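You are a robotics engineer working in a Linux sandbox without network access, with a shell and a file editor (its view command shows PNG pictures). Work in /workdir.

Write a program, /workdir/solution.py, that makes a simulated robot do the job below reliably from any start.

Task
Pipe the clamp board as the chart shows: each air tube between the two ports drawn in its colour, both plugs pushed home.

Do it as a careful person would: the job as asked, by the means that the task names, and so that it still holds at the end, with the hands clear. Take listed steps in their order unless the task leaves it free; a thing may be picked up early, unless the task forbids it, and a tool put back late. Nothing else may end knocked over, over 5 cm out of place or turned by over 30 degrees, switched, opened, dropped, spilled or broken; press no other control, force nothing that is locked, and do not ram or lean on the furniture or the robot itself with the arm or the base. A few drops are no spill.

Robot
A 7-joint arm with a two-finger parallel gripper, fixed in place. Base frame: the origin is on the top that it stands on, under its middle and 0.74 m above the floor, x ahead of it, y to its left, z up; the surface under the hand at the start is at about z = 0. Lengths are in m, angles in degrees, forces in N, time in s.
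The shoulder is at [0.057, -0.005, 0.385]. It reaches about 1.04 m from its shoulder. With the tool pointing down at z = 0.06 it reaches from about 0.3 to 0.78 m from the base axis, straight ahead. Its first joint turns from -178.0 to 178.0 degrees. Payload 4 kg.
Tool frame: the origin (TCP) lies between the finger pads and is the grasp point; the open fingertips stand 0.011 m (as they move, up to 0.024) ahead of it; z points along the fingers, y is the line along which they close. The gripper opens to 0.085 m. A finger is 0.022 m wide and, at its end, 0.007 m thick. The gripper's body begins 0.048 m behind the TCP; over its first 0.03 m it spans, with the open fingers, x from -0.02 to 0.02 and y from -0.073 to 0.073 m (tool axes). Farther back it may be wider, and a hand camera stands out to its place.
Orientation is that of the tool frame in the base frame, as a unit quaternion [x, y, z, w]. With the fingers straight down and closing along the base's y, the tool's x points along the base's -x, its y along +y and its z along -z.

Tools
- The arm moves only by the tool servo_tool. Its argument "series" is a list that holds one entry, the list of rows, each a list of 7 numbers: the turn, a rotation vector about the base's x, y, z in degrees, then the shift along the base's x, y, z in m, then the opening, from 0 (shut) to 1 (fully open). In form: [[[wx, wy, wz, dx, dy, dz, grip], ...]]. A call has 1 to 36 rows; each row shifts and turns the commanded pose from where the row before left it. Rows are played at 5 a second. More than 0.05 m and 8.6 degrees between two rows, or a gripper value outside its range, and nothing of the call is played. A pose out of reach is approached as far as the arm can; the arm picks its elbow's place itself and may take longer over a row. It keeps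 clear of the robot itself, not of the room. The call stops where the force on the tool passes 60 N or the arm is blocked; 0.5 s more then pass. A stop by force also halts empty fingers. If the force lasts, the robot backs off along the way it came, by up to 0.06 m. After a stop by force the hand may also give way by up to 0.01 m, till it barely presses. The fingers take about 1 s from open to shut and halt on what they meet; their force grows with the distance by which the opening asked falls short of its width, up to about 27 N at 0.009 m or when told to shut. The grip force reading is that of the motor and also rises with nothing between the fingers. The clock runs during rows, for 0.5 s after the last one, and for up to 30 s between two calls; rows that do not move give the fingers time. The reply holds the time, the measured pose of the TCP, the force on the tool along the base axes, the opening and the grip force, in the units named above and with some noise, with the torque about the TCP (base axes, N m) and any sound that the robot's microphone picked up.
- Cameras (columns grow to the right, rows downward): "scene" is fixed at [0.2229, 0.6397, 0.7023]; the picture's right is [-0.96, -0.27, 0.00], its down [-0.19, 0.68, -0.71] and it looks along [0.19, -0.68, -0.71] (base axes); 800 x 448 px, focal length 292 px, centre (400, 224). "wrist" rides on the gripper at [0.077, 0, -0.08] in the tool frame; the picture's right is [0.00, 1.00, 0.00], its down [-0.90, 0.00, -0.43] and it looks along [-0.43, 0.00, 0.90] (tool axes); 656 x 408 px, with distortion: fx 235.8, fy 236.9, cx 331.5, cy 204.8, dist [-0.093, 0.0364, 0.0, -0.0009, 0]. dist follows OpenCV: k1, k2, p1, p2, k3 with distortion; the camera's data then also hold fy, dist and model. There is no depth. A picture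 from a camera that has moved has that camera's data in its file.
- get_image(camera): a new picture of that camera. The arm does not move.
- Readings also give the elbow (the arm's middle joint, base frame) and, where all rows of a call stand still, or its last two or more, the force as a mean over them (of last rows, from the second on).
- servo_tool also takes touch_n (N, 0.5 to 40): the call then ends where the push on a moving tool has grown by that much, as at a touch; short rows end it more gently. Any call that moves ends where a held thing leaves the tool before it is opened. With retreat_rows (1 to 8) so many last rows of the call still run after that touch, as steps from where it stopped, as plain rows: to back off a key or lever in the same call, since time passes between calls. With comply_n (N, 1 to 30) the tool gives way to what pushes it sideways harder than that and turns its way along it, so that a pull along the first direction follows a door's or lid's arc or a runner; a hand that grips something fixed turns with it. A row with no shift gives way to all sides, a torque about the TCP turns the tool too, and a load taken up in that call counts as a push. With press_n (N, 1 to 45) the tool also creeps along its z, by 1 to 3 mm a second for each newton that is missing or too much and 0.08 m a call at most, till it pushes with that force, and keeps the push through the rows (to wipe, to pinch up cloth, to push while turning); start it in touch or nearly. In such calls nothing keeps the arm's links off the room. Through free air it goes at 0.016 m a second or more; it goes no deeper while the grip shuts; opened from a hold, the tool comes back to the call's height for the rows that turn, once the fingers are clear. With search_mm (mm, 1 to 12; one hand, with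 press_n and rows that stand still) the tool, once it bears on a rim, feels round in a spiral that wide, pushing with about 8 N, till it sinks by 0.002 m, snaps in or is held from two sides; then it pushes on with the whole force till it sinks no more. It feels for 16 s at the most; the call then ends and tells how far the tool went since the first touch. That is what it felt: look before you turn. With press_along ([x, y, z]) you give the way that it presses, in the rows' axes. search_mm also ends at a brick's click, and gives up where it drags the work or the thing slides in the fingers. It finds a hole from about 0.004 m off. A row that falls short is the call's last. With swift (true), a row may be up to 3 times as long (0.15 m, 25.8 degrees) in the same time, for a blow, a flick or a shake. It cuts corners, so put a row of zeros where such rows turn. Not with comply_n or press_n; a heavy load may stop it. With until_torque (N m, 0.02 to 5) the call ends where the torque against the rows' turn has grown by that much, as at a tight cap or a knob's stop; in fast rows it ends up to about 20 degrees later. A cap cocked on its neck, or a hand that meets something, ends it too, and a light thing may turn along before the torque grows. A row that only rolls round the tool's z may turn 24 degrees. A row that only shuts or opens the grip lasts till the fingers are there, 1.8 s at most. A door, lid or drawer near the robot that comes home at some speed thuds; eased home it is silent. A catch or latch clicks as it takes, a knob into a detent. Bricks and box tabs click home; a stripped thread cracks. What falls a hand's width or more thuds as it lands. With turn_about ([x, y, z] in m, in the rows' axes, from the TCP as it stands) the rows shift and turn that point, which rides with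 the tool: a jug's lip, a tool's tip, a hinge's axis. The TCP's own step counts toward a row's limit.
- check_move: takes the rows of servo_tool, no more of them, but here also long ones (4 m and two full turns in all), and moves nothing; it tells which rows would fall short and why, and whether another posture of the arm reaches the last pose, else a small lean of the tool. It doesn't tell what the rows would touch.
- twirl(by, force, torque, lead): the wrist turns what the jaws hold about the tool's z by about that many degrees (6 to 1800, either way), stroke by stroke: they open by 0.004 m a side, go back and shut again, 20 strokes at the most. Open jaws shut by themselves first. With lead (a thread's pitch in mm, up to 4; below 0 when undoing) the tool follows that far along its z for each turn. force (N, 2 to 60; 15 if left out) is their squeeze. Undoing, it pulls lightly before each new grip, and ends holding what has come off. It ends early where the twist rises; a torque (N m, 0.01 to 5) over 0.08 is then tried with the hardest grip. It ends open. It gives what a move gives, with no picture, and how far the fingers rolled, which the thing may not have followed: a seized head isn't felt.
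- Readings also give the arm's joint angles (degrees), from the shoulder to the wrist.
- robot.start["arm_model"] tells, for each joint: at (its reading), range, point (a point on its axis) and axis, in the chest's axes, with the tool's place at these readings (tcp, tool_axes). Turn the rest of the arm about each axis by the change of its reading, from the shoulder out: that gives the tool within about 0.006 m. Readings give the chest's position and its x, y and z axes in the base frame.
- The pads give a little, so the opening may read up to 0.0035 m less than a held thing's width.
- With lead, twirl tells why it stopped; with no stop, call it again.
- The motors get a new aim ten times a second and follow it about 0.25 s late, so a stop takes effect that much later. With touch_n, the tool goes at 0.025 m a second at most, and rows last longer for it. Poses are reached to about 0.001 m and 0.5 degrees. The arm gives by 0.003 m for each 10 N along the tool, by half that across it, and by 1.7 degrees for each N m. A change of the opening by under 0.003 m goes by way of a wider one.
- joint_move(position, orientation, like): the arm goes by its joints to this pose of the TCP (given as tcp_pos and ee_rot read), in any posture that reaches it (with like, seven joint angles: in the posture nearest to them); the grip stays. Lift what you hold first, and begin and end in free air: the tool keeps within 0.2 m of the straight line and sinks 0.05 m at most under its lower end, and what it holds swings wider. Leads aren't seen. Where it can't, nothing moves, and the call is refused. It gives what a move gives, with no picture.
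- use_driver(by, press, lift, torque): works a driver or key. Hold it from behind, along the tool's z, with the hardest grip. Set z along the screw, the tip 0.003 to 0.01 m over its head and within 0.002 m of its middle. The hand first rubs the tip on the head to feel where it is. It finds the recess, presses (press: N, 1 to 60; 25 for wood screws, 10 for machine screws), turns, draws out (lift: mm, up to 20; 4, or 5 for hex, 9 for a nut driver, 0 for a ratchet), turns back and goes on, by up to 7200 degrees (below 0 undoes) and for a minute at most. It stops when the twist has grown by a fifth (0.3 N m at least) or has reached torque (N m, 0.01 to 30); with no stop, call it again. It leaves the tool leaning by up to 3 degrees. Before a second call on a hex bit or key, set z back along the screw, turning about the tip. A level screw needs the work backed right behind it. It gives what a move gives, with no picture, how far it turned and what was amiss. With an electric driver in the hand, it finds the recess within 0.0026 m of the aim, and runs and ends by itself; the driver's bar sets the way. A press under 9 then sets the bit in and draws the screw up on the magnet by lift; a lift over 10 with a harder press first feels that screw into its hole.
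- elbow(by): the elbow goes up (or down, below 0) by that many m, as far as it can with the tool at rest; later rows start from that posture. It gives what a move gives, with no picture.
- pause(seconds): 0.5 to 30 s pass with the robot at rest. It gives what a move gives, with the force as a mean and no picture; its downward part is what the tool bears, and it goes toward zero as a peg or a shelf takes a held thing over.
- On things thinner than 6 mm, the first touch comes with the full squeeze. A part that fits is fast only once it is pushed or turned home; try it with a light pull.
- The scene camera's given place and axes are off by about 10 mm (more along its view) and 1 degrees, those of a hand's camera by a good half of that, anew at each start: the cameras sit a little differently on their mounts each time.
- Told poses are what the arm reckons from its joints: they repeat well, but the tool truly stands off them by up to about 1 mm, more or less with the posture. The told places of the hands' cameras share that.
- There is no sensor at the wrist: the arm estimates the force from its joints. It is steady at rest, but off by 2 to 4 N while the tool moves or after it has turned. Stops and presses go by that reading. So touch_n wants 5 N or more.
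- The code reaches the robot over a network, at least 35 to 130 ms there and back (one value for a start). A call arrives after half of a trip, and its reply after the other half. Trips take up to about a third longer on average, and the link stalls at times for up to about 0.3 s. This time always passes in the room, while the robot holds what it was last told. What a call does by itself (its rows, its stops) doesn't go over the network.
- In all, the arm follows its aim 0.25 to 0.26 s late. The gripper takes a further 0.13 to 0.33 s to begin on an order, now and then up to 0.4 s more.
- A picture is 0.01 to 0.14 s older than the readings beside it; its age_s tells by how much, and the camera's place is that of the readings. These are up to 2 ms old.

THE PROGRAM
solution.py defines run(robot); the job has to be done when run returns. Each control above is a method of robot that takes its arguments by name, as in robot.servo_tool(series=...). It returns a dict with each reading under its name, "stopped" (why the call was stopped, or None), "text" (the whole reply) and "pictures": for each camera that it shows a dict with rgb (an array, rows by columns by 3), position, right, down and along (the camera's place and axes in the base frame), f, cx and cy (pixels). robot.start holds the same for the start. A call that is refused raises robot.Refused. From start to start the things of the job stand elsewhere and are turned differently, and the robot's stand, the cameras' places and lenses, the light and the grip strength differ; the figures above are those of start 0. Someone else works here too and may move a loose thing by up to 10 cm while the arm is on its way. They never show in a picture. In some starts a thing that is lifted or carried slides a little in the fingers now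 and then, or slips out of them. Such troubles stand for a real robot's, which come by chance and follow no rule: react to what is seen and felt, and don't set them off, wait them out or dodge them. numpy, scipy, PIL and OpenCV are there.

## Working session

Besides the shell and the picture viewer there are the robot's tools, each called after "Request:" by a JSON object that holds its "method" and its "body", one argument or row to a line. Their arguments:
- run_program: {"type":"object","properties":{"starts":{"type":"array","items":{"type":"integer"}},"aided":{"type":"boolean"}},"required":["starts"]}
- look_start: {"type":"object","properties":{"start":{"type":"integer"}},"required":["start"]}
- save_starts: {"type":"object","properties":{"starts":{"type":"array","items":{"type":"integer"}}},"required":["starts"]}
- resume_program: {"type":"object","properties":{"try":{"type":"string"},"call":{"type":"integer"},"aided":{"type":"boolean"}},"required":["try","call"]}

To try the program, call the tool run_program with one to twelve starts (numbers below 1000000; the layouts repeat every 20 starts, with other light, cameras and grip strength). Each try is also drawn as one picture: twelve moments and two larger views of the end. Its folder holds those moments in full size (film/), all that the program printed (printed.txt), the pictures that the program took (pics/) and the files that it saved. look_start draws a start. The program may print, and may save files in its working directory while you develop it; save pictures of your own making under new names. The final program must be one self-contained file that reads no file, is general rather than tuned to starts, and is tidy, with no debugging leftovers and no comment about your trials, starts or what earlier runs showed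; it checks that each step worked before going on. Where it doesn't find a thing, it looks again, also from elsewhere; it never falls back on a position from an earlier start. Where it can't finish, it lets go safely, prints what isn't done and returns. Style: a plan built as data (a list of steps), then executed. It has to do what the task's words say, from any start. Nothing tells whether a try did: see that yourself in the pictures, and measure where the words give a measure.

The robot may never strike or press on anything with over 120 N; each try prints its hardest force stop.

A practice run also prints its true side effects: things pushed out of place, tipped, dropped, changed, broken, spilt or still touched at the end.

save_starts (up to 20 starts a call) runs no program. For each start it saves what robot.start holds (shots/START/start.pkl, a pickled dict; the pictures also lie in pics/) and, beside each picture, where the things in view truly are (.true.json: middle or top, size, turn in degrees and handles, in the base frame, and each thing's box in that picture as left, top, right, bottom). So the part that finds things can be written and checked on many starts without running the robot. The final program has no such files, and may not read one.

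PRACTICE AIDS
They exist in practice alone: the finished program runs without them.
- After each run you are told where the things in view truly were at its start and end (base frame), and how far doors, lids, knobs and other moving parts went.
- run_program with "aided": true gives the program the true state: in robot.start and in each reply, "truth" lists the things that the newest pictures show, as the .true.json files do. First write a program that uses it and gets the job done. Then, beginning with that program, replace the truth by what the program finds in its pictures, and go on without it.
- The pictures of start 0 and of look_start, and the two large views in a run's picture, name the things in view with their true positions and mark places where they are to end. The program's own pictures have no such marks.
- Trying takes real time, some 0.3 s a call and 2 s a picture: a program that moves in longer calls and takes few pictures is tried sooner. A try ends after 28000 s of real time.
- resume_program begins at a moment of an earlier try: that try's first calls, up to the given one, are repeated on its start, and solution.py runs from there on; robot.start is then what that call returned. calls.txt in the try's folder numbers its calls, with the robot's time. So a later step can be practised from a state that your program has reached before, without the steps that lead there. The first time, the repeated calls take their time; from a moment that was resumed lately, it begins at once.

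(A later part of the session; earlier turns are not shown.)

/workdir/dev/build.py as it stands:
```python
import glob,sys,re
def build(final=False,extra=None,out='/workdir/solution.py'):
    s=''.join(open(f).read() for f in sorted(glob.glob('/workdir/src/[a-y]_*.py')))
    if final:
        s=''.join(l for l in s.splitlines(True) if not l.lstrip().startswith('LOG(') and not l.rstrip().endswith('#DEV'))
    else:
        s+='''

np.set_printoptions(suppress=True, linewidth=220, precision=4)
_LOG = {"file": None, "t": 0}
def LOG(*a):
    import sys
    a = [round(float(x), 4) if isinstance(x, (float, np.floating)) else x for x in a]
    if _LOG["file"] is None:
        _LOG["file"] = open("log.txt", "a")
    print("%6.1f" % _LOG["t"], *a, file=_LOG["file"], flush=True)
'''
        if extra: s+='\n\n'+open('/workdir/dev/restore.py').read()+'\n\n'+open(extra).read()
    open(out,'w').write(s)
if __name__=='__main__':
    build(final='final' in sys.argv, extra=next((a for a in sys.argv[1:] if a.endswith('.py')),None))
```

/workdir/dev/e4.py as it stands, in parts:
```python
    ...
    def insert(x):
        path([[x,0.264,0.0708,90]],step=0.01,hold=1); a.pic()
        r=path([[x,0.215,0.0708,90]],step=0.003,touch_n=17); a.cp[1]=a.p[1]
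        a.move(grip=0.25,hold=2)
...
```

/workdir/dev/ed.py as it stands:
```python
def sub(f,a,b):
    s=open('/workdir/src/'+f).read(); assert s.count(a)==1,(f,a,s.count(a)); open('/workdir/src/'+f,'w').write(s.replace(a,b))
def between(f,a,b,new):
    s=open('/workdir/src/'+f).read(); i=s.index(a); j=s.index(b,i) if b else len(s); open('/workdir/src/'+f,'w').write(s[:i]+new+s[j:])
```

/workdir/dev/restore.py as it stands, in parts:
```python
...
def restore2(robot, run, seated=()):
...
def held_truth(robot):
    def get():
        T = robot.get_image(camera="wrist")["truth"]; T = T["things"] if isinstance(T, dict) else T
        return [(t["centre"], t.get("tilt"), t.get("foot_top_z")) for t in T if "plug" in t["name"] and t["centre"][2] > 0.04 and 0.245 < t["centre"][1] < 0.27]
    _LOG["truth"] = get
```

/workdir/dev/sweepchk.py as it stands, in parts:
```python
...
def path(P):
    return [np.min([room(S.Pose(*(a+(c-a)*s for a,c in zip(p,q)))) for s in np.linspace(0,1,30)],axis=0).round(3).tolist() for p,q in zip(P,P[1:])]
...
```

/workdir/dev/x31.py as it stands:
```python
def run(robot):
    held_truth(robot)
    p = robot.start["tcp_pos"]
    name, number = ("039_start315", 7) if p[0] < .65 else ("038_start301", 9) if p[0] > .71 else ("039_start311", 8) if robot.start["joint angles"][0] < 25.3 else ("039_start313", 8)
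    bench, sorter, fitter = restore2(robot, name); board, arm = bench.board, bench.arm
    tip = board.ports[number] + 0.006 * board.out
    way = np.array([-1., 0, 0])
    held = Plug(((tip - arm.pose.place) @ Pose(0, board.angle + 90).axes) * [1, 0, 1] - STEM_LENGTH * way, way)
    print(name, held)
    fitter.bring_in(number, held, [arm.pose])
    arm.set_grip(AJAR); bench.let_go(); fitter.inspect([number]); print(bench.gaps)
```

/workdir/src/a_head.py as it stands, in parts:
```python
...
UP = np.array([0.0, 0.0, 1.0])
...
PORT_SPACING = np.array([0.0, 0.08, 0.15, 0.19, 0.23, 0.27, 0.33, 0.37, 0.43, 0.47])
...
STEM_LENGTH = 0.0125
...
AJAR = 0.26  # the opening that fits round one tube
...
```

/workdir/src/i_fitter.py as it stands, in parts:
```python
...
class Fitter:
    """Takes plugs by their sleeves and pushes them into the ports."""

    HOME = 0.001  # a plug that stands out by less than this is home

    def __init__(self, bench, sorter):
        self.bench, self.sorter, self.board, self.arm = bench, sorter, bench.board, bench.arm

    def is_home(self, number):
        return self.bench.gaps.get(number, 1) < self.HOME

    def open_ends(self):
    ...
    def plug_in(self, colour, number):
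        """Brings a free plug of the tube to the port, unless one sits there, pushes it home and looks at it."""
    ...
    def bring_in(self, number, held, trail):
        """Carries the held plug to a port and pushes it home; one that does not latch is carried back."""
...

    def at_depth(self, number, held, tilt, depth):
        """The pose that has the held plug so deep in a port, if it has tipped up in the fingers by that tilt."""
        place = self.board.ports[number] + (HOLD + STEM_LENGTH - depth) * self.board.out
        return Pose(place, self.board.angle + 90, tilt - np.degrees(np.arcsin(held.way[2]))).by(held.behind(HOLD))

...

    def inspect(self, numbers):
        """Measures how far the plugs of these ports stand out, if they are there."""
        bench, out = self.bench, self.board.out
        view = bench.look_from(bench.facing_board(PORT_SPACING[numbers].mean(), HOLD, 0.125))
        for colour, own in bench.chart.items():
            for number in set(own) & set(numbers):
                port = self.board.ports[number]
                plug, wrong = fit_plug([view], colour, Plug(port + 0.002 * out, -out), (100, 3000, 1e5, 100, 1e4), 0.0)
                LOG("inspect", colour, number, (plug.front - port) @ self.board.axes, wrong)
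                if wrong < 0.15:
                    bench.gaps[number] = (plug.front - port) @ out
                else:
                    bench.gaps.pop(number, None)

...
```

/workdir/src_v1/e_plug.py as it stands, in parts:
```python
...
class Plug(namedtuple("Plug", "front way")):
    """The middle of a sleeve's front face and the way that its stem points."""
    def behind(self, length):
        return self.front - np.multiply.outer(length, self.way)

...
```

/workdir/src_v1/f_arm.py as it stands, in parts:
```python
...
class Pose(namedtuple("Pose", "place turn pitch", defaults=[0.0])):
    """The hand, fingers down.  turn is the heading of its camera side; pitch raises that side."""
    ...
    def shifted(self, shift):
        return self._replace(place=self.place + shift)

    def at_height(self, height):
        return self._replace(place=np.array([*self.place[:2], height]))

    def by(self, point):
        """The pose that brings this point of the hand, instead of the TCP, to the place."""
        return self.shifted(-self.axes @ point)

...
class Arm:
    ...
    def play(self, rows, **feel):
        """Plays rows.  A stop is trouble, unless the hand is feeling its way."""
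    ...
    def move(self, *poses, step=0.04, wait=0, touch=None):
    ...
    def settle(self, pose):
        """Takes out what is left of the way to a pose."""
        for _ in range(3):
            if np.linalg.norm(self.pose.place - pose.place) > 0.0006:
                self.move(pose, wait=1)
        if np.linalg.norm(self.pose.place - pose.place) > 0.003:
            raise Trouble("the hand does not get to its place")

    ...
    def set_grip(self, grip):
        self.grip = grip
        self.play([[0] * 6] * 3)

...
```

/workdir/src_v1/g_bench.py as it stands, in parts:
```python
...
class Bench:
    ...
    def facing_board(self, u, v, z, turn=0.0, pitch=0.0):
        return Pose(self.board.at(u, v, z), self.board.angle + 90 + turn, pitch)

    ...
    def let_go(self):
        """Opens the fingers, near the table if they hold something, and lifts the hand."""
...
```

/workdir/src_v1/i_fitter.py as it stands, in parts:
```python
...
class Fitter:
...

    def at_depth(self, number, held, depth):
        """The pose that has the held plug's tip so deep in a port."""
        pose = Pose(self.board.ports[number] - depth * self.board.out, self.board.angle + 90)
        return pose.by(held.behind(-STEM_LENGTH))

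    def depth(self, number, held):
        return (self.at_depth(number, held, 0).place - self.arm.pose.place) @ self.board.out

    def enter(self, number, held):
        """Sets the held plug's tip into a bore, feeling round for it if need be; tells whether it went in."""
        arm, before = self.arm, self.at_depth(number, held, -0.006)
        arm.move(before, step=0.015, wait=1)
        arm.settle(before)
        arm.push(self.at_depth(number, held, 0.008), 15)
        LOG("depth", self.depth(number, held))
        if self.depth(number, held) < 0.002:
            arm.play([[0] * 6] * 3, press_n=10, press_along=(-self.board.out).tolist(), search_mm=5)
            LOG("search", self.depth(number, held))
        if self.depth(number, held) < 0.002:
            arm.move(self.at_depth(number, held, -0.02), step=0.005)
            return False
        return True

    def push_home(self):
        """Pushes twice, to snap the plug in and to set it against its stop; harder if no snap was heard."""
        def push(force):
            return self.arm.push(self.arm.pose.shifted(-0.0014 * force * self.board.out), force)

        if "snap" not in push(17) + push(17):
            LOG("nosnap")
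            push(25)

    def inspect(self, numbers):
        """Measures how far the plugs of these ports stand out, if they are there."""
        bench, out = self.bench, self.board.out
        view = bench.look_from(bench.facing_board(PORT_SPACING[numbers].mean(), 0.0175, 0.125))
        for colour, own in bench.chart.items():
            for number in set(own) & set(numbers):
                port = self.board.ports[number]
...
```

```bash
cd /workdir && cp final_v1.py solution.py; for d in runs/04[3-6]_*; do echo == $d; sed 's/stopped in row \([0-9]*\): the force on the tool changed by as much as was asked; the commanded pos/STOP\1/; s/elbow.*//' $d/log.txt | cut -c1-150 | head -24; done
```

```text
== runs/043_start315
 539.9 calibrate 38 37 0.0886 [-0.0047 -0.0009 -0.002   0.0007  0.005  -0.0043  0.2601  0.23    0.0006  0.0004]
 539.9 table 0.26 -0.428 [0.9349 0.9901 1.0866]
 541.5       at [0.6301 0.2659 0.0697] 89.9 -0.2 F [0.3, 1.5, -0.9] gap 0.01    
 542.5       at [0.6302 0.265  0.0698] 90.3 1.5 F [0.6, 1.2, -0.6] gap 0.01    
 544.2       at [0.6299 0.2661 0.0718] 89.8 0.7 F [-0.1, -0.3, -0.4] gap 0.01    
 545.9       at [0.6301 0.2651 0.0692] 90.3 1.2 F [0.4, 0.6, 0.3] gap 0.01    
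 546.8       at [0.6296 0.2662 0.0706] 89.8 0.9 F [0.0, 0.6, -1.6] gap 0.01    
 546.8 TRUE 1 [([0.63, 0.258, 0.051], 100, [0.042, 0.061])]
 548.4       at [0.6293 0.26   0.0708] 90.3 1.7 F [0.6, 10.2, -1.3] gap 0.01   {'touch_n': 15} 
 549.5       at [0.6295 0.2604 0.0705] 90.0 1.1 F [0.2, 3.5, 0.0] gap 0.01    
 549.5 depth -0.0009 tilt 1
 550.6       at [0.6302 0.2622 0.0706] 90.1 6.0 F [0.4, -0.1, 0.2] gap 0.01    
 551.6       at [0.6297 0.2645 0.0694] 90.2 5.8 F [0.7, -0.4, 0.5] gap 0.01    
 552.5       at [0.6309 0.2634 0.0706] 90.2 5.9 F [1.0, -0.4, 0.6] gap 0.01    
 553.5       at [0.6298 0.2643 0.0699] 89.7 5.9 F [0.3, -0.9, 0.3] gap 0.01    
 553.5 TRUE 6 [([0.63, 0.258, 0.05], 95, [0.043, 0.058])]
 555.1       at [0.6299 0.2518 0.0688] 90.2 6.6 F [3.6, 4.8, -4.5] gap 0.01   {'touch_n': 15} 
 556.2       at [0.63   0.2517 0.0687] 89.9 6.3 F [1.2, 3.5, -1.5] gap 0.01    
 556.2 depth 0.006 tilt 6
 558.6       at [0.63   0.2445 0.0694] 90.2 7.1 F [-0.4, 2.8, 1.0] gap 0.01 STOP8 snap {'touch_n': 17} 
 560.4       at [0.6299 0.2445 0.0695] 90.5 7.1 F [-0.2, 2.8, 0.1] gap 0.01 STOP6  {'touch_n': 17} 
 562.0       at [0.6301 0.2446 0.0691] 90.0 6.1 F [0.0, 0.6, -0.3] gap 0.0228    
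 563.3       at [0.6304 0.2441 0.12  ] 90.0 6.3 F [-0.3, -0.5, -0.9] gap 0.0228    
 564.4       at [0.6298 0.2455 0.1216] 89.9 3.2 F [-0.8, -0.1, -0.5] gap 0.0228    
== runs/044_start313
 480.2 calibrate 39 36 0.0492 [-0.0001 -0.002   0.0041 -0.0049 -0.0027  0.0029  0.2603  0.2302  0.0009 -0.0001]
 480.2 table 0.26 -0.428 [0.9389 0.9897 1.0816]
 481.8       at [0.6906 0.2662 0.0697] 89.8 -0.4 F [3.6, -3.3, -1.6] gap 0.0095    
 482.8       at [0.6902 0.2664 0.0706] 90.2 0.9 F [3.4, -3.5, -2.5] gap 0.0095    
 483.8       at [0.6902 0.2655 0.0685] 90.2 1.2 F [3.6, -3.0, -1.6] gap 0.0095    
 484.7       at [0.6903 0.2657 0.07  ] 89.7 1.1 F [4.4, -2.9, -2.4] gap 0.0095    
 484.7 TRUE 1 [([0.69, 0.257, 0.051], 93, [0.045, 0.057])]
 486.4       at [0.6898 0.2599 0.0704] 90.5 1.8 F [0.1, 10.2, -1.9] gap 0.0095   {'touch_n': 15} 
 487.6       at [0.6899 0.2602 0.0705] 90.1 1.1 F [-1.3, 2.5, -0.4] gap 0.0095    
 487.6 depth -0.0003 tilt 1
 488.6       at [0.6905 0.2627 0.0696] 90.1 5.7 F [-1.7, -0.5, 0.5] gap 0.0095    
 489.5       at [0.6902 0.2641 0.0691] 89.9 6.2 F [-1.2, -0.4, 0.7] gap 0.0095    
 489.5 TRUE 6 [([0.69, 0.258, 0.05], 88, [0.044, 0.055])]
 491.2       at [0.6901 0.2537 0.0701] 90.2 6.3 F [1.4, 5.8, -2.2] gap 0.0095   {'touch_n': 15} 
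 492.4       at [0.6902 0.2538 0.07  ] 90.0 6.0 F [1.2, 3.0, -1.9] gap 0.0095    
 492.4 depth 0.0044 tilt 6
 494.7       at [0.6898 0.2461 0.0704] 90.7 7.0 F [0.2, -2.6, -0.9] gap 0.0095 STOP8  {'touch_n': 17} 
 496.7       at [0.6894 0.2453 0.0707] 91.0 7.9 F [0.7, -0.3, 0.2] gap 0.0095 STOP7 snap {'touch_n': 17} 
 498.3       at [0.6895 0.2454 0.0707] 90.9 7.5 F [-0.6, -0.3, 0.3] gap 0.0224    
 499.5       at [0.6896 0.2449 0.1198] 90.9 7.4 F [0.2, -0.2, 0.3] gap 0.0224    
 500.4       at [0.6898 0.2467 0.1228] 89.9 3.6 F [-0.3, -0.9, 0.3] gap 0.0224    
 501.4       at [0.6904 0.248  0.1263] 89.8 0.0 F [-1.3, -1.0, 0.1] gap 0.0224    
 501.4 inspect red 8 [-0.0001 -0.0003 -0.    ] 0.0
== runs/045_start311
 480.1 calibrate 37 35 0.1508 [ 0.0076  0.0021  0.0031 -0.0039  0.002   0.0104  0.2598  0.2299  0.0011 -0.0008]
 480.1 table 0.262 -0.43 [0.9958 0.9778 1.0277]
 481.9       at [0.6899 0.2664 0.0702] 89.8 0.1 F [0.5, 0.4, -2.2] gap 0.0097    
 482.9       at [0.6899 0.2663 0.0704] 89.8 0.6 F [-0.5, 0.4, -2.0] gap 0.0097    
 482.9 TRUE 1 [([0.69, 0.258, 0.053], 95, [0.046, 0.059])]
 484.6       at [0.6885 0.2599 0.0707] 90.3 1.9 F [2.1, 9.1, -2.7] gap 0.0097   {'touch_n': 15} 
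 485.9       at [0.6881 0.2603 0.0709] 90.0 1.2 F [0.0, 2.0, -0.6] gap 0.0097    
 485.9 depth -0.0002 tilt 1
 486.9       at [0.69   0.263  0.0709] 89.9 5.8 F [-0.7, -0.9, 0.0] gap 0.0097    
 487.9       at [0.6893 0.2642 0.0692] 89.9 6.2 F [-1.0, -0.7, 0.0] gap 0.0097    
 488.9       at [0.6899 0.2649 0.07  ] 89.9 6.2 F [0.1, 0.2, -0.5] gap 0.0097    
 488.9 TRUE 6 [([0.69, 0.258, 0.052], 89, [0.046, 0.057])]
 490.6       at [0.6895 0.2565 0.0697] 90.3 6.5 F [1.4, 7.7, -3.1] gap 0.0097   {'touch_n': 15} 
 491.9       at [0.69   0.2553 0.0686] 90.0 5.8 F [1.5, -1.2, -2.4] gap 0.0097    
 491.9 depth 0.0033 tilt 6
 494.2       at [0.6898 0.2485 0.0689] 90.5 6.5 F [0.0, 0.1, -3.1] gap 0.0097 STOP8  {'touch_n': 17} 
 496.4       at [0.6897 0.2444 0.0687] 90.5 6.4 F [0.5, 2.1, -2.2] gap 0.0097 STOP8 snap {'touch_n': 17} 
 498.0       at [0.6898 0.2446 0.0699] 90.4 5.8 F [0.1, 0.4, -0.2] gap 0.0223    
 499.4       at [0.69   0.2445 0.1202] 90.4 5.8 F [1.0, -0.1, -0.7] gap 0.0223    
 500.4       at [0.6897 0.2455 0.123 ] 89.5 3.0 F [0.4, 0.1, 0.0] gap 0.0223    
 501.4       at [0.6903 0.2473 0.1256] 90.3 -0.1 F [0.8, -0.2, -0.4] gap 0.0223    
 501.4 inspect red 8 [-0.0001 -0.0014 -0.    ] 0.0
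== runs/046_start301
 457.6 calibrate 35 35 0.0536 [-0.0003  0.0053  0.0015 -0.0025 -0.0033  0.0049  0.26    0.2303  0.001   0.0002]
 457.6 table 0.26 -0.43 [0.9782 0.9998 1.0229]
 459.3       at [0.7302 0.2663 0.0709] 90.2 -0.1 F [-7.3, -0.6, -0.8] gap 0.0096    
 460.5       at [0.7299 0.2662 0.0704] 89.7 0.8 F [-6.0, -0.5, 0.5] gap 0.0096    
 460.5 TRUE 1 [([0.73, 0.259, 0.052], 92, [0.044, 0.059])]
 462.1       at [0.7291 0.2594 0.0709] 90.5 1.9 F [0.9, 8.2, -1.8] gap 0.0096   {'touch_n': 15} 
 463.3       at [0.729  0.2597 0.071 ] 90.2 1.4 F [0.4, 2.5, -0.1] gap 0.0096    
 463.3 depth 0.0 tilt 1
 464.3       at [0.7306 0.2625 0.0704] 89.7 5.7 F [0.1, -2.3, 0.7] gap 0.0096    
 465.2       at [0.7304 0.2638 0.0705] 90.3 6.2 F [0.9, -1.4, 0.3] gap 0.0096    
 465.2 TRUE 6 [([0.73, 0.258, 0.051], 87, [0.043, 0.059])]
 466.9       at [0.7298 0.2541 0.0703] 90.1 6.1 F [3.0, 4.6, -2.9] gap 0.0096   {'touch_n': 15} 
 468.1       at [0.7299 0.2541 0.0702] 90.0 5.8 F [2.2, 0.9, -1.5] gap 0.0096    
 468.1 depth 0.0041 tilt 6
 470.4       at [0.7296 0.2487 0.0705] 90.3 6.5 F [2.3, 3.0, -0.7] gap 0.0096 STOP8  {'touch_n': 17} 
 472.4       at [0.7295 0.2478 0.0707] 90.6 7.3 F [1.9, -0.6, -0.5] gap 0.0096 STOP7  {'touch_n': 17} 
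 475.0       at [0.7292 0.2462 0.0714] 91.7 9.2 F [0.9, 1.7, -0.4] gap 0.0096 stopped in row 10: the force on the tool changed by as much as was asked
 475.0 nosnap
 476.4       at [0.7296 0.2464 0.0713] 91.5 9.0 F [-0.4, -1.9, 0.9] gap 0.0096 STOP4  {'touch_n': 8} 
 478.1       at [0.7293 0.2464 0.0716] 91.9 9.5 F [-0.7, -0.7, 1.3] gap 0.0223    
 479.3       at [0.7287 0.2459 0.1201] 91.9 9.5 F [0.1, -2.1, -0.3] gap 0.0223    
 480.4       at [0.7301 0.2472 0.123 ] 90.1 4.6 F [0.8, -1.2, -0.3] gap 0.0223    
 481.4       at [0.7292 0.2485 0.1262] 90.0 0.1 F [-0.5, -1.5, 0.3] gap 0.0223    
 481.4 inspect yellow 9 [-0.0004  0.0013 -0.    ] 0.0007
```

```bash
cd /workdir && python3 - <<'E'
import glob,re,numpy as np,cv2
R={};Q={}
for f in sorted(glob.glob('runs/0[23][0-9]_*/log.txt')):
    if f[5:8] not in('026','030','033','036'): continue
    for m in re.finditer(r'inspect (\w+) (\d) \[(.*?)\]',open(f).read()):
        g=float(m.group(3).split()[1])*1000
        R.setdefault((m.group(1),m.group(2)),[]).append(g); Q.setdefault(f,[]).append(g)
for k,v in sorted(R.items()): print(k,len(v),np.round([np.mean(v),np.std(v),min(v),max(v)],2))
print([ (round(np.mean(v),1),round(np.std(v),1)) for v in Q.values()])
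ims=[]
for d in sorted(glob.glob('runs/04[3-6]_*')):
    f=sorted(glob.glob(d+'/pics/*wrist.png'))[-1]
    ims.append(cv2.resize(cv2.imread(f)[170:270,295:360],None,fx=6,fy=6,interpolation=cv2.INTER_CUBIC))
cv2.imwrite('v/h.png',np.hstack(ims))
E
```

```text
('blue', '1') 68 [-1.43  0.27 -2.3  -0.9 ]
('blue', '3') 68 [-1.63  0.29 -2.4  -0.9 ]
('green', '5') 68 [-1.48  0.21 -2.   -1.  ]
('green', '6') 68 [-1.52  0.25 -2.1  -0.9 ]
('orange', '0') 68 [-1.13  0.36 -2.1  -0.3 ]
('orange', '2') 68 [-1.23  0.29 -2.1  -0.5 ]
('red', '4') 68 [-1.52  0.28 -2.4  -0.8 ]
('red', '8') 68 [-1.4   0.29 -2.2  -0.7 ]
('yellow', '7') 68 [-1.36  0.31 -2.2  -0.5 ]
('yellow', '9') 68 [-1.34  0.34 -2.2  -0.5 ]
[(np.float64(-1.5), np.float64(0.2)), (np.float64(-1.4), np.float64(0.2)), (np.float64(-1.4), np.float64(0.2)), (np.float64(-1.4), np.float64(0.4)), (np.float64(-1.2), np.float64(0.3)), (np.float64(-1.3), np.float64(0.3)), (np.float64(-1.5), np.float64(0.3)), (np.float64(-1.3), np.float64(0.3)), (np.float64(-1.4), np.float64(0.3)), (np.float64(-1.2), np.float64(0.3)), (np.float64(-1.2), np.float64(0.2)), (np.float64(-1.2), np.float64(0.3)), (np.float64(-1.4), np.float64(0.3)), (np.float64(-1.4), np.float64(0.2)), (np.float64(-1.4), np.float64(0.3)), (np.float64(-1.4), np.float64(0.2)), (np.float64(-1.9), np.float64(0.2)), (np.float64(-1.5), np.float64(0.3)), (np.float64(-1.4), np.float64(0.3)), (np.float64(-1.4), np.float64(0.4)), (np.float64(-1.3), np.float64(0.3)), (np.float64(-1.5), np.float64(0.2)), (np.float64(-1.4), np.float64(0.3)), (np.float64(-1.4), np.float64(0.2)), (np.float64(-1.2), np.float64(0.3)), (np.float64(-1.5), np.float64(0.3)), (np.float64(-1.3), np.float64(0.3)), (np.float64(-1.6), np.float64(0.3)), (np.float64(-1.8), np.float64(0.3)), (np.float64(-1.3), np.float64(0.3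)), (np.float64(-1.5), np.float64(0.2)), (np.float64(-1.2), np.float64(0.3)), (np.float64(-1.2), np.float64(0.4)), (np.float64(-1.5), np.float64(0.3))]
```

View /workdir/v/h.png

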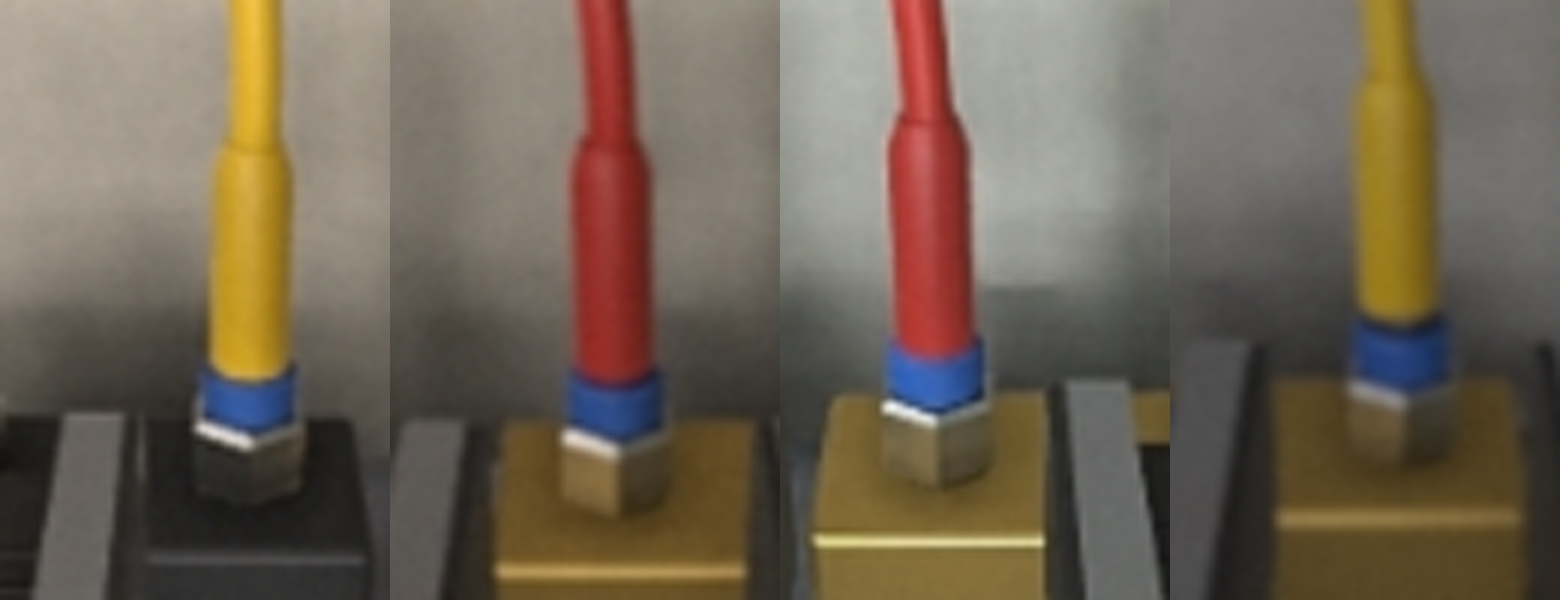

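```bash
cd /workdir && python3 - <<'E'
import sys; sys.path.insert(0,'dev')
from ed import *
sub('i_fitter.py',"HOME = 0.001  # a plug that stands out by less than this is home","HOME = 0.0002  # a plug is home if its sleeve is nearer than this to the port's face")
between('i_fitter.py','    def at_depth','    def inspect','''    def at_depth(self, number, held, depth):
        """The pose that has the held plug's tip so deep in a port."""
        pose = Pose(self.board.ports[number] - depth * self.board.out, self.board.angle + 90)
        return pose.by(held.behind(-STEM_LENGTH))

    def depth(self, number, held):
        return (self.at_depth(number, held, 0).place - self.arm.pose.place) @ self.board.out

    def enter(self, number, held):
        """Sets the held plug's tip into a bore; tells whether it went in.

        A plug can tip up in the fingers, so the hand tries lower down before it feels round.
        """
        arm = self.arm
        for drop in (0.0004, 0.0028, 0.0052, 0.001):
            before = self.at_depth(number, held, -0.006).shifted(-drop * UP)
            arm.move(before, step=0.015, wait=1)
            arm.settle(before)
            LOG("TRUE", drop, _LOG.get("truth", lambda: "")())
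            arm.push(before.shifted(-0.014 * self.board.out), 15)
            LOG("depth", self.depth(number, held), "drop", drop)
            if self.depth(number, held) > 0.002:
                return True
        arm.play([[0] * 6] * 3, press_n=10, press_along=(-self.board.out).tolist(), search_mm=5)
        LOG("search", self.depth(number, held))
        return self.depth(number, held) > 0.002

    def push_home(self):
        """Pushes until the plug snaps in, and once more to set it against its stop; tells whether it snapped."""
        def push(force):
            return self.arm.push(self.arm.pose.shifted(-0.0014 * force * self.board.out), force)

        snapped = any("snap" in push(force) for force in (17, 17, 25))
        if snapped:
            push(17)
        return snapped

''')
E
python3 dev/build.py dev/x31.py
```

```text
(no output)
```

Request:
{"method": "resume_program", "body": {
  "try": "039_start315",
  "call": 324,
  "aided": true
}}

```text
start 315: the program ran to its end; ended at 569 s after 26 calls; force stops 0; side effects: none; picture: runs/047_start315/film.png
truly, at the start (base frame, m): green air tube middle [0.787, 0.335, 0.004]; green tube plug middle [0.968, 0.29, 0.005], turned 43.0 degrees; green tube plug middle [0.611, 0.397, 0.005], turned -80.0 degrees; red air tube middle [0.166, 0.385, 0.004]; red tube plug middle [0.348, 0.428, 0.005], turned -66.0 degrees; red tube plug middle [-0.018, 0.352, 0.005], turned 95.0 degrees; orange air tube middle [0.619, 0.328, 0.006]; orange tube plug middle [0.794, 0.39, 0.006], turned 132.0 degrees; orange tube plug middle [0.436, 0.298, 0.005], turned -84.0 degrees; yellow air tube middle [0.253, 0.376, 0.004]; yellow tube plug middle [0.437, 0.409, 0.005], turned -64.0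 degrees; yellow tube plug middle [0.069, 0.34, 0.005], turned 101.0 degrees; blue air tube middle [0.719, 0.204, 0.004]; blue tube plug middle [0.866, 0.09, 0.005], turned -134.0 degrees; blue tube plug middle [0.553, 0.286, 0.005], turned 72.0 degrees
truly, at the end (base frame, m): green air tube middle [0.165, 0.382, 0.004]; green tube plug middle [0.352, 0.386, 0.005], turned 172.0 degrees; green tube plug middle [-0.023, 0.385, 0.006], turned -145.0 degrees; red air tube middle [0.199, 0.415, 0.004]; red tube plug middle [0.386, 0.408, 0.005], turned -96.0 degrees; red tube plug middle [0.012, 0.412, 0.005], turned 95.0 degrees; orange air tube middle [0.098, 0.303, 0.004]; orange tube plug middle [0.285, 0.31, 0.006], turned -89.0 degrees; orange tube plug middle [-0.089, 0.293, 0.006], turned 94.0 degrees; yellow air tube middle [0.681, 0.339, 0.04]; yellow tube plug middle [0.73, 0.238, 0.05], turned 1.0 degrees; yellow tube plug middle [0.63, 0.244, 0.049], turned -7.0 degrees; blue air tube middle [0.132, 0.345, 0.005]; blue tube plug middle [0.318, 0.341, 0.005], turned -94.0 degrees; blue tube plug middle [-0.055, 0.337, 0.005], turned 90.0 degrees
039_start315 Plug(front=array([-0.0173, -0.    ,  0.0196]), way=array([-1.,  0.,  0.]))
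{7: np.float64(0.005224009128037669)}
```

Request:
{"method": "resume_program", "body": {
  "try": "039_start313",
  "call": 298,
  "aided": true
}}

```text
start 313: the program ran to its end; ended at 503 s after 20 calls; force stops 0; side effects: none; picture: runs/048_start313/film.png
truly, at the start (base frame, m): green air tube middle [0.647, 0.429, 0.004]; green tube plug middle [0.461, 0.445, 0.005], turned 81.0 degrees; red air tube middle [0.183, 0.344, 0.004]; red tube plug middle [0.362, 0.397, 0.005], turned -71.0 degrees; red tube plug middle [0.001, 0.3, 0.005], turned 98.0 degrees; orange air tube middle [0.707, 0.247, 0.004]; orange tube plug middle [0.521, 0.266, 0.005], turned 80.0 degrees; yellow air tube middle [0.305, 0.317, 0.004]; yellow tube plug middle [0.485, 0.367, 0.005], turned -70.0 degrees; yellow tube plug middle [0.123, 0.275, 0.005], turned 99.0 degrees; blue air tube middle [0.65, 0.332, 0.004]; blue tube plug middle [0.463, 0.337, 0.005], turned 87.0 degrees
truly, at the end (base frame, m): green air tube middle [0.162, 0.378, 0.004]; green tube plug middle [0.348, 0.368, 0.005], turned -98.0 degrees; green tube plug middle [-0.026, 0.378, 0.005], turned 94.0 degrees; red air tube middle [0.591, 0.373, 0.023]; red tube plug middle [0.69, 0.238, 0.05], turned -43.0 degrees; red tube plug middle [0.424, 0.437, 0.005], turned 84.0 degrees; orange air tube middle [0.102, 0.301, 0.004]; orange tube plug middle [0.289, 0.298, 0.005], turned -95.0 degrees; orange tube plug middle [-0.085, 0.294, 0.005], turned 96.0 degrees; yellow air tube middle [0.681, 0.334, 0.034]; yellow tube plug middle [0.73, 0.238, 0.05], turned 1.0 degrees; yellow tube plug middle [0.63, 0.238, 0.05], turned 0.0 degrees; blue air tube middle [0.131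, 0.342, 0.004]; blue tube plug middle [0.318, 0.342, 0.006], turned -90.0 degrees; blue tube plug middle [-0.057, 0.346, 0.006], turned 88.0 degrees
039_start313 Plug(front=array([-0.0175, -0.    ,  0.0187]), way=array([-1.,  0.,  0.]))
{8: np.float64(-0.0011392226890711058)}
```

Request:
{"method": "resume_program", "body": {
  "try": "039_start311",
  "call": 284,
  "aided": true
}}

```text
start 311: the program ran to its end; ended at 505 s after 21 calls; force stops 0; side effects: none; picture: runs/049_start311/film.png
truly, at the start (base frame, m): green air tube middle [0.645, 0.426, 0.004]; green tube plug middle [0.832, 0.429, 0.005], turned -85.0 degrees; green tube plug middle [0.458, 0.431, 0.005], turned 85.0 degrees; red air tube middle [0.184, 0.312, 0.004]; red tube plug middle [0.361, 0.252, 0.005], turned -105.0 degrees; red tube plug middle [0.009, 0.379, 0.005], turned 63.0 degrees; orange air tube middle [0.698, 0.299, 0.004]; orange tube plug middle [0.882, 0.264, 0.005], turned -96.0 degrees; orange tube plug middle [0.516, 0.343, 0.005], turned 73.0 degrees; yellow air tube middle [0.298, 0.245, 0.004]; yellow tube plug middle [0.483, 0.218, 0.005], turned -94.0 degrees; yellow tube plug middle [0.114, 0.281, 0.005], turned 75.0 degrees; blue air tube middle [0.695, 0.256, 0.004]; blue tube plug middle [0.879, 0.223, 0.005], turned -97.0 degrees; blue tube plug middle [0.513, 0.298, 0.005], turned 75.0 degrees
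truly, at the end (base frame, m): green air tube middle [0.164, 0.378, 0.004]; green tube plug middle [0.351, 0.367, 0.005], turned -98.0 degrees; green tube plug middle [-0.023, 0.375, 0.005], turned 95.0 degrees; red air tube middle [0.592, 0.373, 0.026]; red tube plug middle [0.69, 0.238, 0.05], turned -179.0 degrees; red tube plug middle [0.424, 0.432, 0.005], turned 83.0 degrees; orange air tube middle [0.11, 0.302, 0.004]; orange tube plug middle [0.297, 0.298, 0.005], turned -95.0 degrees; orange tube plug middle [-0.077, 0.299, 0.005], turned 94.0 degrees; yellow air tube middle [0.68, 0.335, 0.037]; yellow tube plug middle [0.73, 0.238, 0.05], turned 1.0 degrees; yellow tube plug middle [0.63, 0.238, 0.05], turned 0.0 degrees; blue air tube middle [0.127, 0.34, 0.004]; blue tube plug middle [0.314, 0.329, 0.005], turned -97.0 degrees; blue tube plug middle [-0.06, 0.342, 0.005], turned 93.0 degrees
039_start311 Plug(front=array([-0.0184, -0.    ,  0.0191]), way=array([-1.,  0.,  0.]))
{8: np.float64(-0.0009916631271658272)}
```

Request:
{"method": "resume_program", "body": {
  "try": "038_start301",
  "call": 278,
  "aided": true
}}

```text
start 301: the program ran to its end; ended at 480 s after 20 calls; force stops 0; side effects: none; picture: runs/050_start301/film.png
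truly, at the start (base frame, m): green air tube middle [0.75, 0.393, 0.004]; green tube plug middle [0.937, 0.403, 0.005], turned -83.0 degrees; green tube plug middle [0.563, 0.392, 0.005], turned 87.0 degrees; red air tube middle [0.179, 0.367, 0.004]; red tube plug middle [0.358, 0.423, 0.005], turned -69.0 degrees; red tube plug middle [-0.002, 0.319, 0.005], turned 99.0 degrees; orange air tube middle [0.648, 0.367, 0.004]; orange tube plug middle [0.834, 0.346, 0.005], turned -92.0 degrees; orange tube plug middle [0.463, 0.396, 0.005], turned 77.0 degrees; yellow air tube middle [0.266, 0.283, 0.004]; yellow tube plug middle [0.452, 0.308, 0.005], turned -78.0 degrees; yellow tube plug middle [0.08, 0.267, 0.005], turned 91.0 degrees; blue air tube middle [0.67, 0.277, 0.004]; blue tube plug middle [0.857, 0.289, 0.005], turned -83.0 degrees; blue tube plug middle [0.483, 0.274, 0.005], turned 89.0 degrees
truly, at the end (base frame, m): green air tube middle [0.17, 0.378, 0.004]; green tube plug middle [0.357, 0.376, 0.005], turned 92.0 degrees; green tube plug middle [-0.017, 0.381, 0.005], turned -94.0 degrees; red air tube middle [0.095, 0.416, 0.004]; red tube plug middle [0.282, 0.405, 0.006], turned -95.0 degrees; red tube plug middle [-0.092, 0.427, 0.006], turned 88.0 degrees; orange air tube middle [0.1, 0.302, 0.004]; orange tube plug middle [0.287, 0.306, 0.005], turned -92.0 degrees; orange tube plug middle [-0.087, 0.293, 0.005], turned 95.0 degrees; yellow air tube middle [0.634, 0.375, 0.025]; yellow tube plug middle [0.73, 0.238, 0.05], turned -180.0 degrees; yellow tube plug middle [0.469, 0.442, 0.005], turned 78.0 degrees; blue air tube middle [0.131, 0.34, 0.004]; blue tube plug middle [0.319, 0.341, 0.005], turned 94.0 degrees; blue tube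 plug middle [-0.056, 0.344, 0.005], turned -95.0 degrees
038_start301 Plug(front=array([-0.0173, -0.    ,  0.0194]), way=array([-1.,  0.,  0.]))
{9: np.float64(-0.0013024503850631694)}
```

```bash
cd /workdir && cp final_v1.py solution.py; for d in runs/04[7-9]_* runs/050_*; do echo == $d; sed 's/stopped in row \([0-9]*\): the force on the tool changed by as much as was asked; the commanded pos*/STOP\1/; s/elbow.*//' $d/log.txt | grep "TRUE\|touch\|depth\|snap\|search\|inspect" | cut -c1-130 ; done
```

```text
== runs/047_start315
 542.4 TRUE 0.0004 [([0.63, 0.257, 0.051], 100, [0.041, 0.06])]
 544.0       at [0.6296 0.2599 0.0707] 90.3 0.8 F [0.6, 9.2, -2.5] gap 0.01   {'touch_n': 15} 
 545.2 depth -0.0008 drop 0.0004
 547.1 TRUE 0.0028 [([0.63, 0.257, 0.048], 101, [0.038, 0.058])]
 548.7       at [0.6295 0.2596 0.0679] 90.3 1.1 F [1.4, 8.5, -2.4] gap 0.01   {'touch_n': 15} 
 549.8 depth -0.0003 drop 0.0028
 552.6 TRUE 0.0052 [([0.63, 0.257, 0.046], 100, [0.036, 0.055])]
 554.2       at [0.6301 0.2568 0.0651] 90.2 0.3 F [-0.5, 7.7, -1.9] gap 0.01   {'touch_n': 15} 
 555.4 depth 0.0032 drop 0.0052
 557.6       at [0.6298 0.253  0.0659] 90.3 0.6 F [-2.3, -0.2, 0.6] gap 0.01 STOP8  {'touch_n': 17} 
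 559.3       at [0.6299 0.2529 0.0658] 90.2 0.5 F [1.0, 2.5, 1.0] gap 0.01 STOP6  {'touch_n': 17} 
 561.8       at [0.6296 0.2512 0.0666] 91.0 1.8 F [1.2, 1.2, -0.6] gap 0.01 STOP9  {'touch_n': 25} 
 561.8 nosnap
 563.1       at [0.6299 0.2516 0.0665] 90.6 1.5 F [-0.4, -1.1, 0.5] gap 0.01 STOP4  {'touch_n': 8} 
 569.1 inspect yellow 7 [-0.0003  0.0052 -0.    ] 0.0
== runs/048_start313
 482.7 TRUE 0.0004 [([0.69, 0.258, 0.051], 94, [0.045, 0.058])]
 484.4       at [0.6896 0.2601 0.0705] 90.2 1.1 F [3.0, 9.7, -1.4] gap 0.0095   {'touch_n': 15} 
 485.5 depth -0.0002 drop 0.0004
 489.4 TRUE 0.0028 [([0.69, 0.257, 0.049], 94, [0.042, 0.055])]
 491.1       at [0.6899 0.2563 0.0672] 90.2 0.3 F [1.0, 5.7, -0.4] gap 0.0095   {'touch_n': 15} 
 492.2 depth 0.0039 drop 0.0028
 494.4       at [0.6897 0.2466 0.0679] 90.8 1.2 F [4.1, 15.9, -4.2] gap 0.0095  snap {'touch_n': 17} 
 497.6       at [0.6895 0.2463 0.0683] 91.0 1.7 F [0.3, 0.9, 0.4] gap 0.0095 STOP7  {'touch_n': 17} 
 502.5 inspect red 8 [-0.0002 -0.0011 -0.    ] 0.0
== runs/049_start311
 485.8 TRUE 0.0004 [([0.689, 0.259, 0.052], 95, [0.045, 0.059])]
 487.6       at [0.6889 0.2604 0.0707] 90.3 0.5 F [-0.4, 8.8, -1.5] gap 0.0097   {'touch_n': 15} 
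 488.8 depth -0.0002 drop 0.0004
 492.0 TRUE 0.0028 [([0.689, 0.258, 0.05], 96, [0.043, 0.057])]
 493.7       at [0.69   0.2554 0.0663] 90.2 0.8 F [2.6, 6.7, -5.0] gap 0.0097   {'touch_n': 15} 
 494.9 depth 0.005 drop 0.0028
 497.4       at [0.6897 0.247  0.0672] 90.4 1.5 F [-1.1, -1.4, 0.0] gap 0.0097 STOP8 snap {'touch_n': 17} 
 499.6       at [0.6897 0.2458 0.0675] 90.8 2.3 F [2.2, 0.2, -1.1] gap 0.0097 STOP8  {'touch_n': 17} 
 504.8 inspect red 8 [-0.    -0.001 -0.   ] 0.0
== runs/050_start301
 460.1 TRUE 0.0004 [([0.73, 0.258, 0.051], 93, [0.043, 0.059])]
 461.8       at [0.7296 0.2599 0.0709] 90.6 0.6 F [0.8, 7.4, -1.7] gap 0.0096   {'touch_n': 15} 
 463.0 depth -0.0 drop 0.0004
 466.9 TRUE 0.0028 [([0.73, 0.258, 0.05], 93, [0.042, 0.057])]
 468.5       at [0.7297 0.2559 0.0674] 90.2 0.1 F [-0.6, 4.2, -0.9] gap 0.0096   {'touch_n': 15} 
 469.7 depth 0.0043 drop 0.0028
 471.9       at [0.7297 0.2459 0.068 ] 90.6 1.2 F [5.2, 15.1, -3.4] gap 0.0096  snap {'touch_n': 17} 
 474.9       at [0.7296 0.2457 0.0682] 91.0 1.6 F [1.6, 1.3, -0.5] gap 0.0096 STOP7  {'touch_n': 17} 
 479.8 inspect yellow 9 [-0.0004 -0.0013  0.    ] 0.0007
```

```bash
cd /workdir && python3 - <<'E'
import sys; sys.path.insert(0,'dev')
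from ed import *
sub('i_fitter.py','def at_depth(self, number, held, depth):','def at_depth(self, number, held, depth, pitch):')
sub('i_fitter.py','self.board.out, self.board.angle + 90)\n        return pose.by(held','self.board.out, self.board.angle + 90, pitch)\n        return pose.by(held')
sub('i_fitter.py','''        return (self.at_depth(number, held, 0).place - self.arm.pose.place) @ self.board.out
''','''        tip = self.arm.pose.place + self.arm.axes @ held.behind(-STEM_LENGTH)
        return (self.board.ports[number] - tip) @ self.board.out
''')
sub('i_fitter.py','''for drop in (0.0004, 0.0028, 0.0052, 0.001):
            before = self.at_depth(number, held, -0.006).shifted''','''for drop, pitch in ((0.0004, 0), (0.0028, 0), (0.0048, 6), (0.001, 0)):
            before = self.at_depth(number, held, -0.006, pitch).shifted''')
E
cat > dev/x32.py <<'E'
def run(robot):
    held_truth(robot)
    p = robot.start["tcp_pos"]
    name, number = ("039_start315", 7) if p[0] < .65 else ("039_start311", 8)
    bench, sorter, fitter = restore2(robot, name, [9]); board, arm = bench.board, bench.arm
    if p[2] > 0.1:
        bench.gaps[7] = 0.005
        fitter.plug_in("yellow", 7); print(bench.gaps); return
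    tip = board.ports[number] + 0.006 * board.out
    way = np.array([-1., 0, 0])
    held = Plug(((tip - arm.pose.place) @ Pose(0, board.angle + 90).axes) * [1, 0, 1] - STEM_LENGTH * way, way)
    if number == 8:
        bench.gaps[7] = 0.0
        u = PORT_SPACING[8]
        path = [bench.facing_board(u - 0.04 * s, 0.05 + 0.05 * s, 0.095, 75 * s) for s in np.linspace(1, 0, 16)]
        first = bench.facing_board(0.13, 0.185, 0.026, 90)
        try:
            fitter.bring_in(number, Plug(held.front + [0, 0, 0.008], way), [first, first.at_height(.1), *path])
        except Trouble as t:
            print(t); bench.let_go()
        fitter.plug_in("red", 8); print(bench.gaps); return
    fitter.bring_in(number, held, [arm.pose])
    arm.set_grip(AJAR); bench.let_go(); fitter.inspect([number]); print(bench.gaps)
E
python3 dev/build.py dev/x32.py; tail -2 runs/047_start315/calls.txt
```

```text
349 569.1 s servo_tool
350 569.1 s get_image
```

Request:
{"method": "resume_program", "body": {
  "try": "039_start315",
  "call": 324,
  "aided": true
}}

```text
start 315: the program ran to its end; ended at 567 s after 25 calls; force stops 0; side effects: none; picture: runs/051_start315/film.png
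truly, at the start (base frame, m): green air tube middle [0.787, 0.335, 0.004]; green tube plug middle [0.968, 0.29, 0.005], turned 43.0 degrees; green tube plug middle [0.611, 0.397, 0.005], turned -80.0 degrees; red air tube middle [0.166, 0.385, 0.004]; red tube plug middle [0.348, 0.428, 0.005], turned -66.0 degrees; red tube plug middle [-0.018, 0.352, 0.005], turned 95.0 degrees; orange air tube middle [0.619, 0.328, 0.006]; orange tube plug middle [0.794, 0.39, 0.006], turned 132.0 degrees; orange tube plug middle [0.436, 0.298, 0.005], turned -84.0 degrees; yellow air tube middle [0.253, 0.376, 0.004]; yellow tube plug middle [0.437, 0.409, 0.005], turned -64.0 degrees; yellow tube plug middle [0.069, 0.34, 0.005], turned 101.0 degrees; blue air tube middle [0.719, 0.204, 0.004]; blue tube plug middle [0.866, 0.09, 0.005], turned -134.0 degrees; blue tube plug middle [0.553, 0.286, 0.005], turned 72.0 degrees
truly, at the end (base frame, m): green air tube middle [0.165, 0.382, 0.004]; green tube plug middle [0.352, 0.386, 0.005], turned 172.0 degrees; green tube plug middle [-0.023, 0.385, 0.006], turned -145.0 degrees; red air tube middle [0.199, 0.415, 0.004]; red tube plug middle [0.386, 0.408, 0.005], turned -96.0 degrees; red tube plug middle [0.012, 0.412, 0.005], turned 95.0 degrees; orange air tube middle [0.098, 0.303, 0.004]; orange tube plug middle [0.285, 0.31, 0.006], turned -89.0 degrees; orange tube plug middle [-0.089, 0.293, 0.006], turned 94.0 degrees; yellow air tube middle [0.68, 0.336, 0.041]; yellow tube plug middle [0.73, 0.238, 0.05], turned 1.0 degrees; yellow tube plug middle [0.63, 0.238, 0.05], turned -4.0 degrees; blue air tube middle [0.132, 0.345, 0.005]; blue tube plug middle [0.318, 0.341, 0.005], turned -94.0 degrees; blue tube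 plug middle [-0.055, 0.337, 0.005], turned 90.0 degrees
{9: 0.0, 7: np.float64(-0.000903574180454411)}
```

Request:
{"method": "resume_program", "body": {
  "try": "039_start311",
  "call": 284,
  "aided": true
}}

```text
start 311: the program crashed; ended at 543 s after 33 calls; force stops 0; side effects: clamp red tube a on the floor; clamp red tube b on the floor; picture: runs/052_start311/film.png
truly, at the start (base frame, m): green air tube middle [0.645, 0.426, 0.004]; green tube plug middle [0.832, 0.429, 0.005], turned -85.0 degrees; green tube plug middle [0.458, 0.431, 0.005], turned 85.0 degrees; red air tube middle [0.184, 0.312, 0.004]; red tube plug middle [0.361, 0.252, 0.005], turned -105.0 degrees; red tube plug middle [0.009, 0.379, 0.005], turned 63.0 degrees; orange air tube middle [0.698, 0.299, 0.004]; orange tube plug middle [0.882, 0.264, 0.005], turned -96.0 degrees; orange tube plug middle [0.516, 0.343, 0.005], turned 73.0 degrees; yellow air tube middle [0.298, 0.245, 0.004]; yellow tube plug middle [0.483, 0.218, 0.005], turned -94.0 degrees; yellow tube plug middle [0.114, 0.281, 0.005], turned 75.0 degrees; blue air tube middle [0.695, 0.256, 0.004]; blue tube plug middle [0.879, 0.223, 0.005], turned -97.0 degrees; blue tube plug middle [0.513, 0.298, 0.005], turned 75.0 degrees
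truly, at the end (base frame, m): green air tube middle [0.164, 0.378, 0.004]; green tube plug middle [0.351, 0.367, 0.005], turned -98.0 degrees; green tube plug middle [-0.023, 0.375, 0.005], turned 95.0 degrees; red air tube middle [0.273, 0.64, -0.736]; orange air tube middle [0.11, 0.302, 0.004]; orange tube plug middle [0.297, 0.298, 0.005], turned -95.0 degrees; orange tube plug middle [-0.077, 0.299, 0.005], turned 94.0 degrees; yellow air tube middle [0.675, 0.334, 0.039]; yellow tube plug middle [0.73, 0.238, 0.05], turned 1.0 degrees; yellow tube plug middle [0.63, 0.239, 0.05], turned 0.0 degrees; blue air tube middle [0.127, 0.34, 0.004]; blue tube plug middle [0.314, 0.329, 0.005], turned -97.0 degrees; blue tube plug middle [-0.06, 0.342, 0.005], turned 93.0 degrees
the plug did not find the bore
Traceback (most recent call last):
  File "solution.py", line 1330, in run
    fitter.plug_in("red", 8); print(bench.gaps); return
    ~~~~~~~~~~~~~~^^^^^^^^^^
  File "solution.py", line 1034, in plug_in
    plug = self.first_plug(colour)
  File "solution.py", line 1066, in first_plug
    tube = self.tube(colour)
  File "solution.py", line 1061, in tube
    raise Trouble("the tube is not to be seen")
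<run_path>.Trouble: the tube is not to be seen
```

```bash
cd /workdir; for d in runs/05[12]_*; do echo == $d; sed 's/stopped in row \([0-9]*\): the force on the tool changed by as much as was asked; the commanded pos*/STOP\1/; s/elbow.*//' $d/log.txt | grep "TRUE\|touch\|depth\|snap\|search\|inspect" | cut -c1-130 ; done
```

```text
== runs/051_start315
 542.4 TRUE 0.0004 [([0.63, 0.257, 0.051], 100, [0.041, 0.06])]
 544.0       at [0.6291 0.2599 0.0708] 90.3 0.9 F [0.9, 9.4, -2.3] gap 0.01   {'touch_n': 15} 
 545.1 depth -0.001 drop 0.0004
 547.0 TRUE 0.0028 [([0.63, 0.257, 0.048], 101, [0.038, 0.058])]
 548.6       at [0.6292 0.2596 0.0677] 90.3 0.9 F [1.1, 9.1, -2.6] gap 0.01   {'touch_n': 15} 
 549.8 depth -0.0004 drop 0.0028
 553.6 TRUE 0.0048 [([0.63, 0.257, 0.049], 94, [0.041, 0.057])]
 555.2       at [0.63   0.2538 0.0683] 90.0 6.6 F [4.0, 5.4, -2.5] gap 0.01   {'touch_n': 15} 
 556.3 depth 0.0039 drop 0.0048
 558.8       at [0.6297 0.2442 0.0696] 90.6 7.9 F [0.2, 2.3, 1.0] gap 0.01 STOP8 snap {'touch_n': 17} 
 560.7       at [0.6296 0.244  0.0698] 90.8 8.4 F [0.7, 0.2, -0.2] gap 0.01 STOP7  {'touch_n': 17} 
 566.7 inspect yellow 7 [-0.0003 -0.0009 -0.    ] 0.0
== runs/052_start311
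 493.4 TRUE 0.0004 [([0.69, 0.258, 0.061], 98, [0.053, 0.069])]
 495.1       at [0.6892 0.2533 0.0776] 90.0 -0.2 F [-1.0, -0.4, 0.8] gap 0.0097   {'touch_n': 15} 
 496.4 depth 0.0072 drop 0.0004
 498.6       at [0.6886 0.2421 0.0788] 90.6 1.0 F [2.3, 13.5, -2.6] gap 0.0097   {'touch_n': 17} 
 501.9       at [0.6876 0.2419 0.0805] 91.0 1.5 F [-0.5, 0.7, 0.0] gap 0.0097 STOP7  {'touch_n': 17} 
 504.4       at [0.6861 0.2414 0.0817] 92.2 3.5 F [1.0, 1.8, -1.0] gap 0.0097 STOP10  {'touch_n': 25} 
 504.4 nosnap
 507.1       at [0.6857 0.2711 0.0816] 92.2 3.5 F [1.1, -1.2, 0.0] gap 0.0097   {'touch_n': 8} 
```

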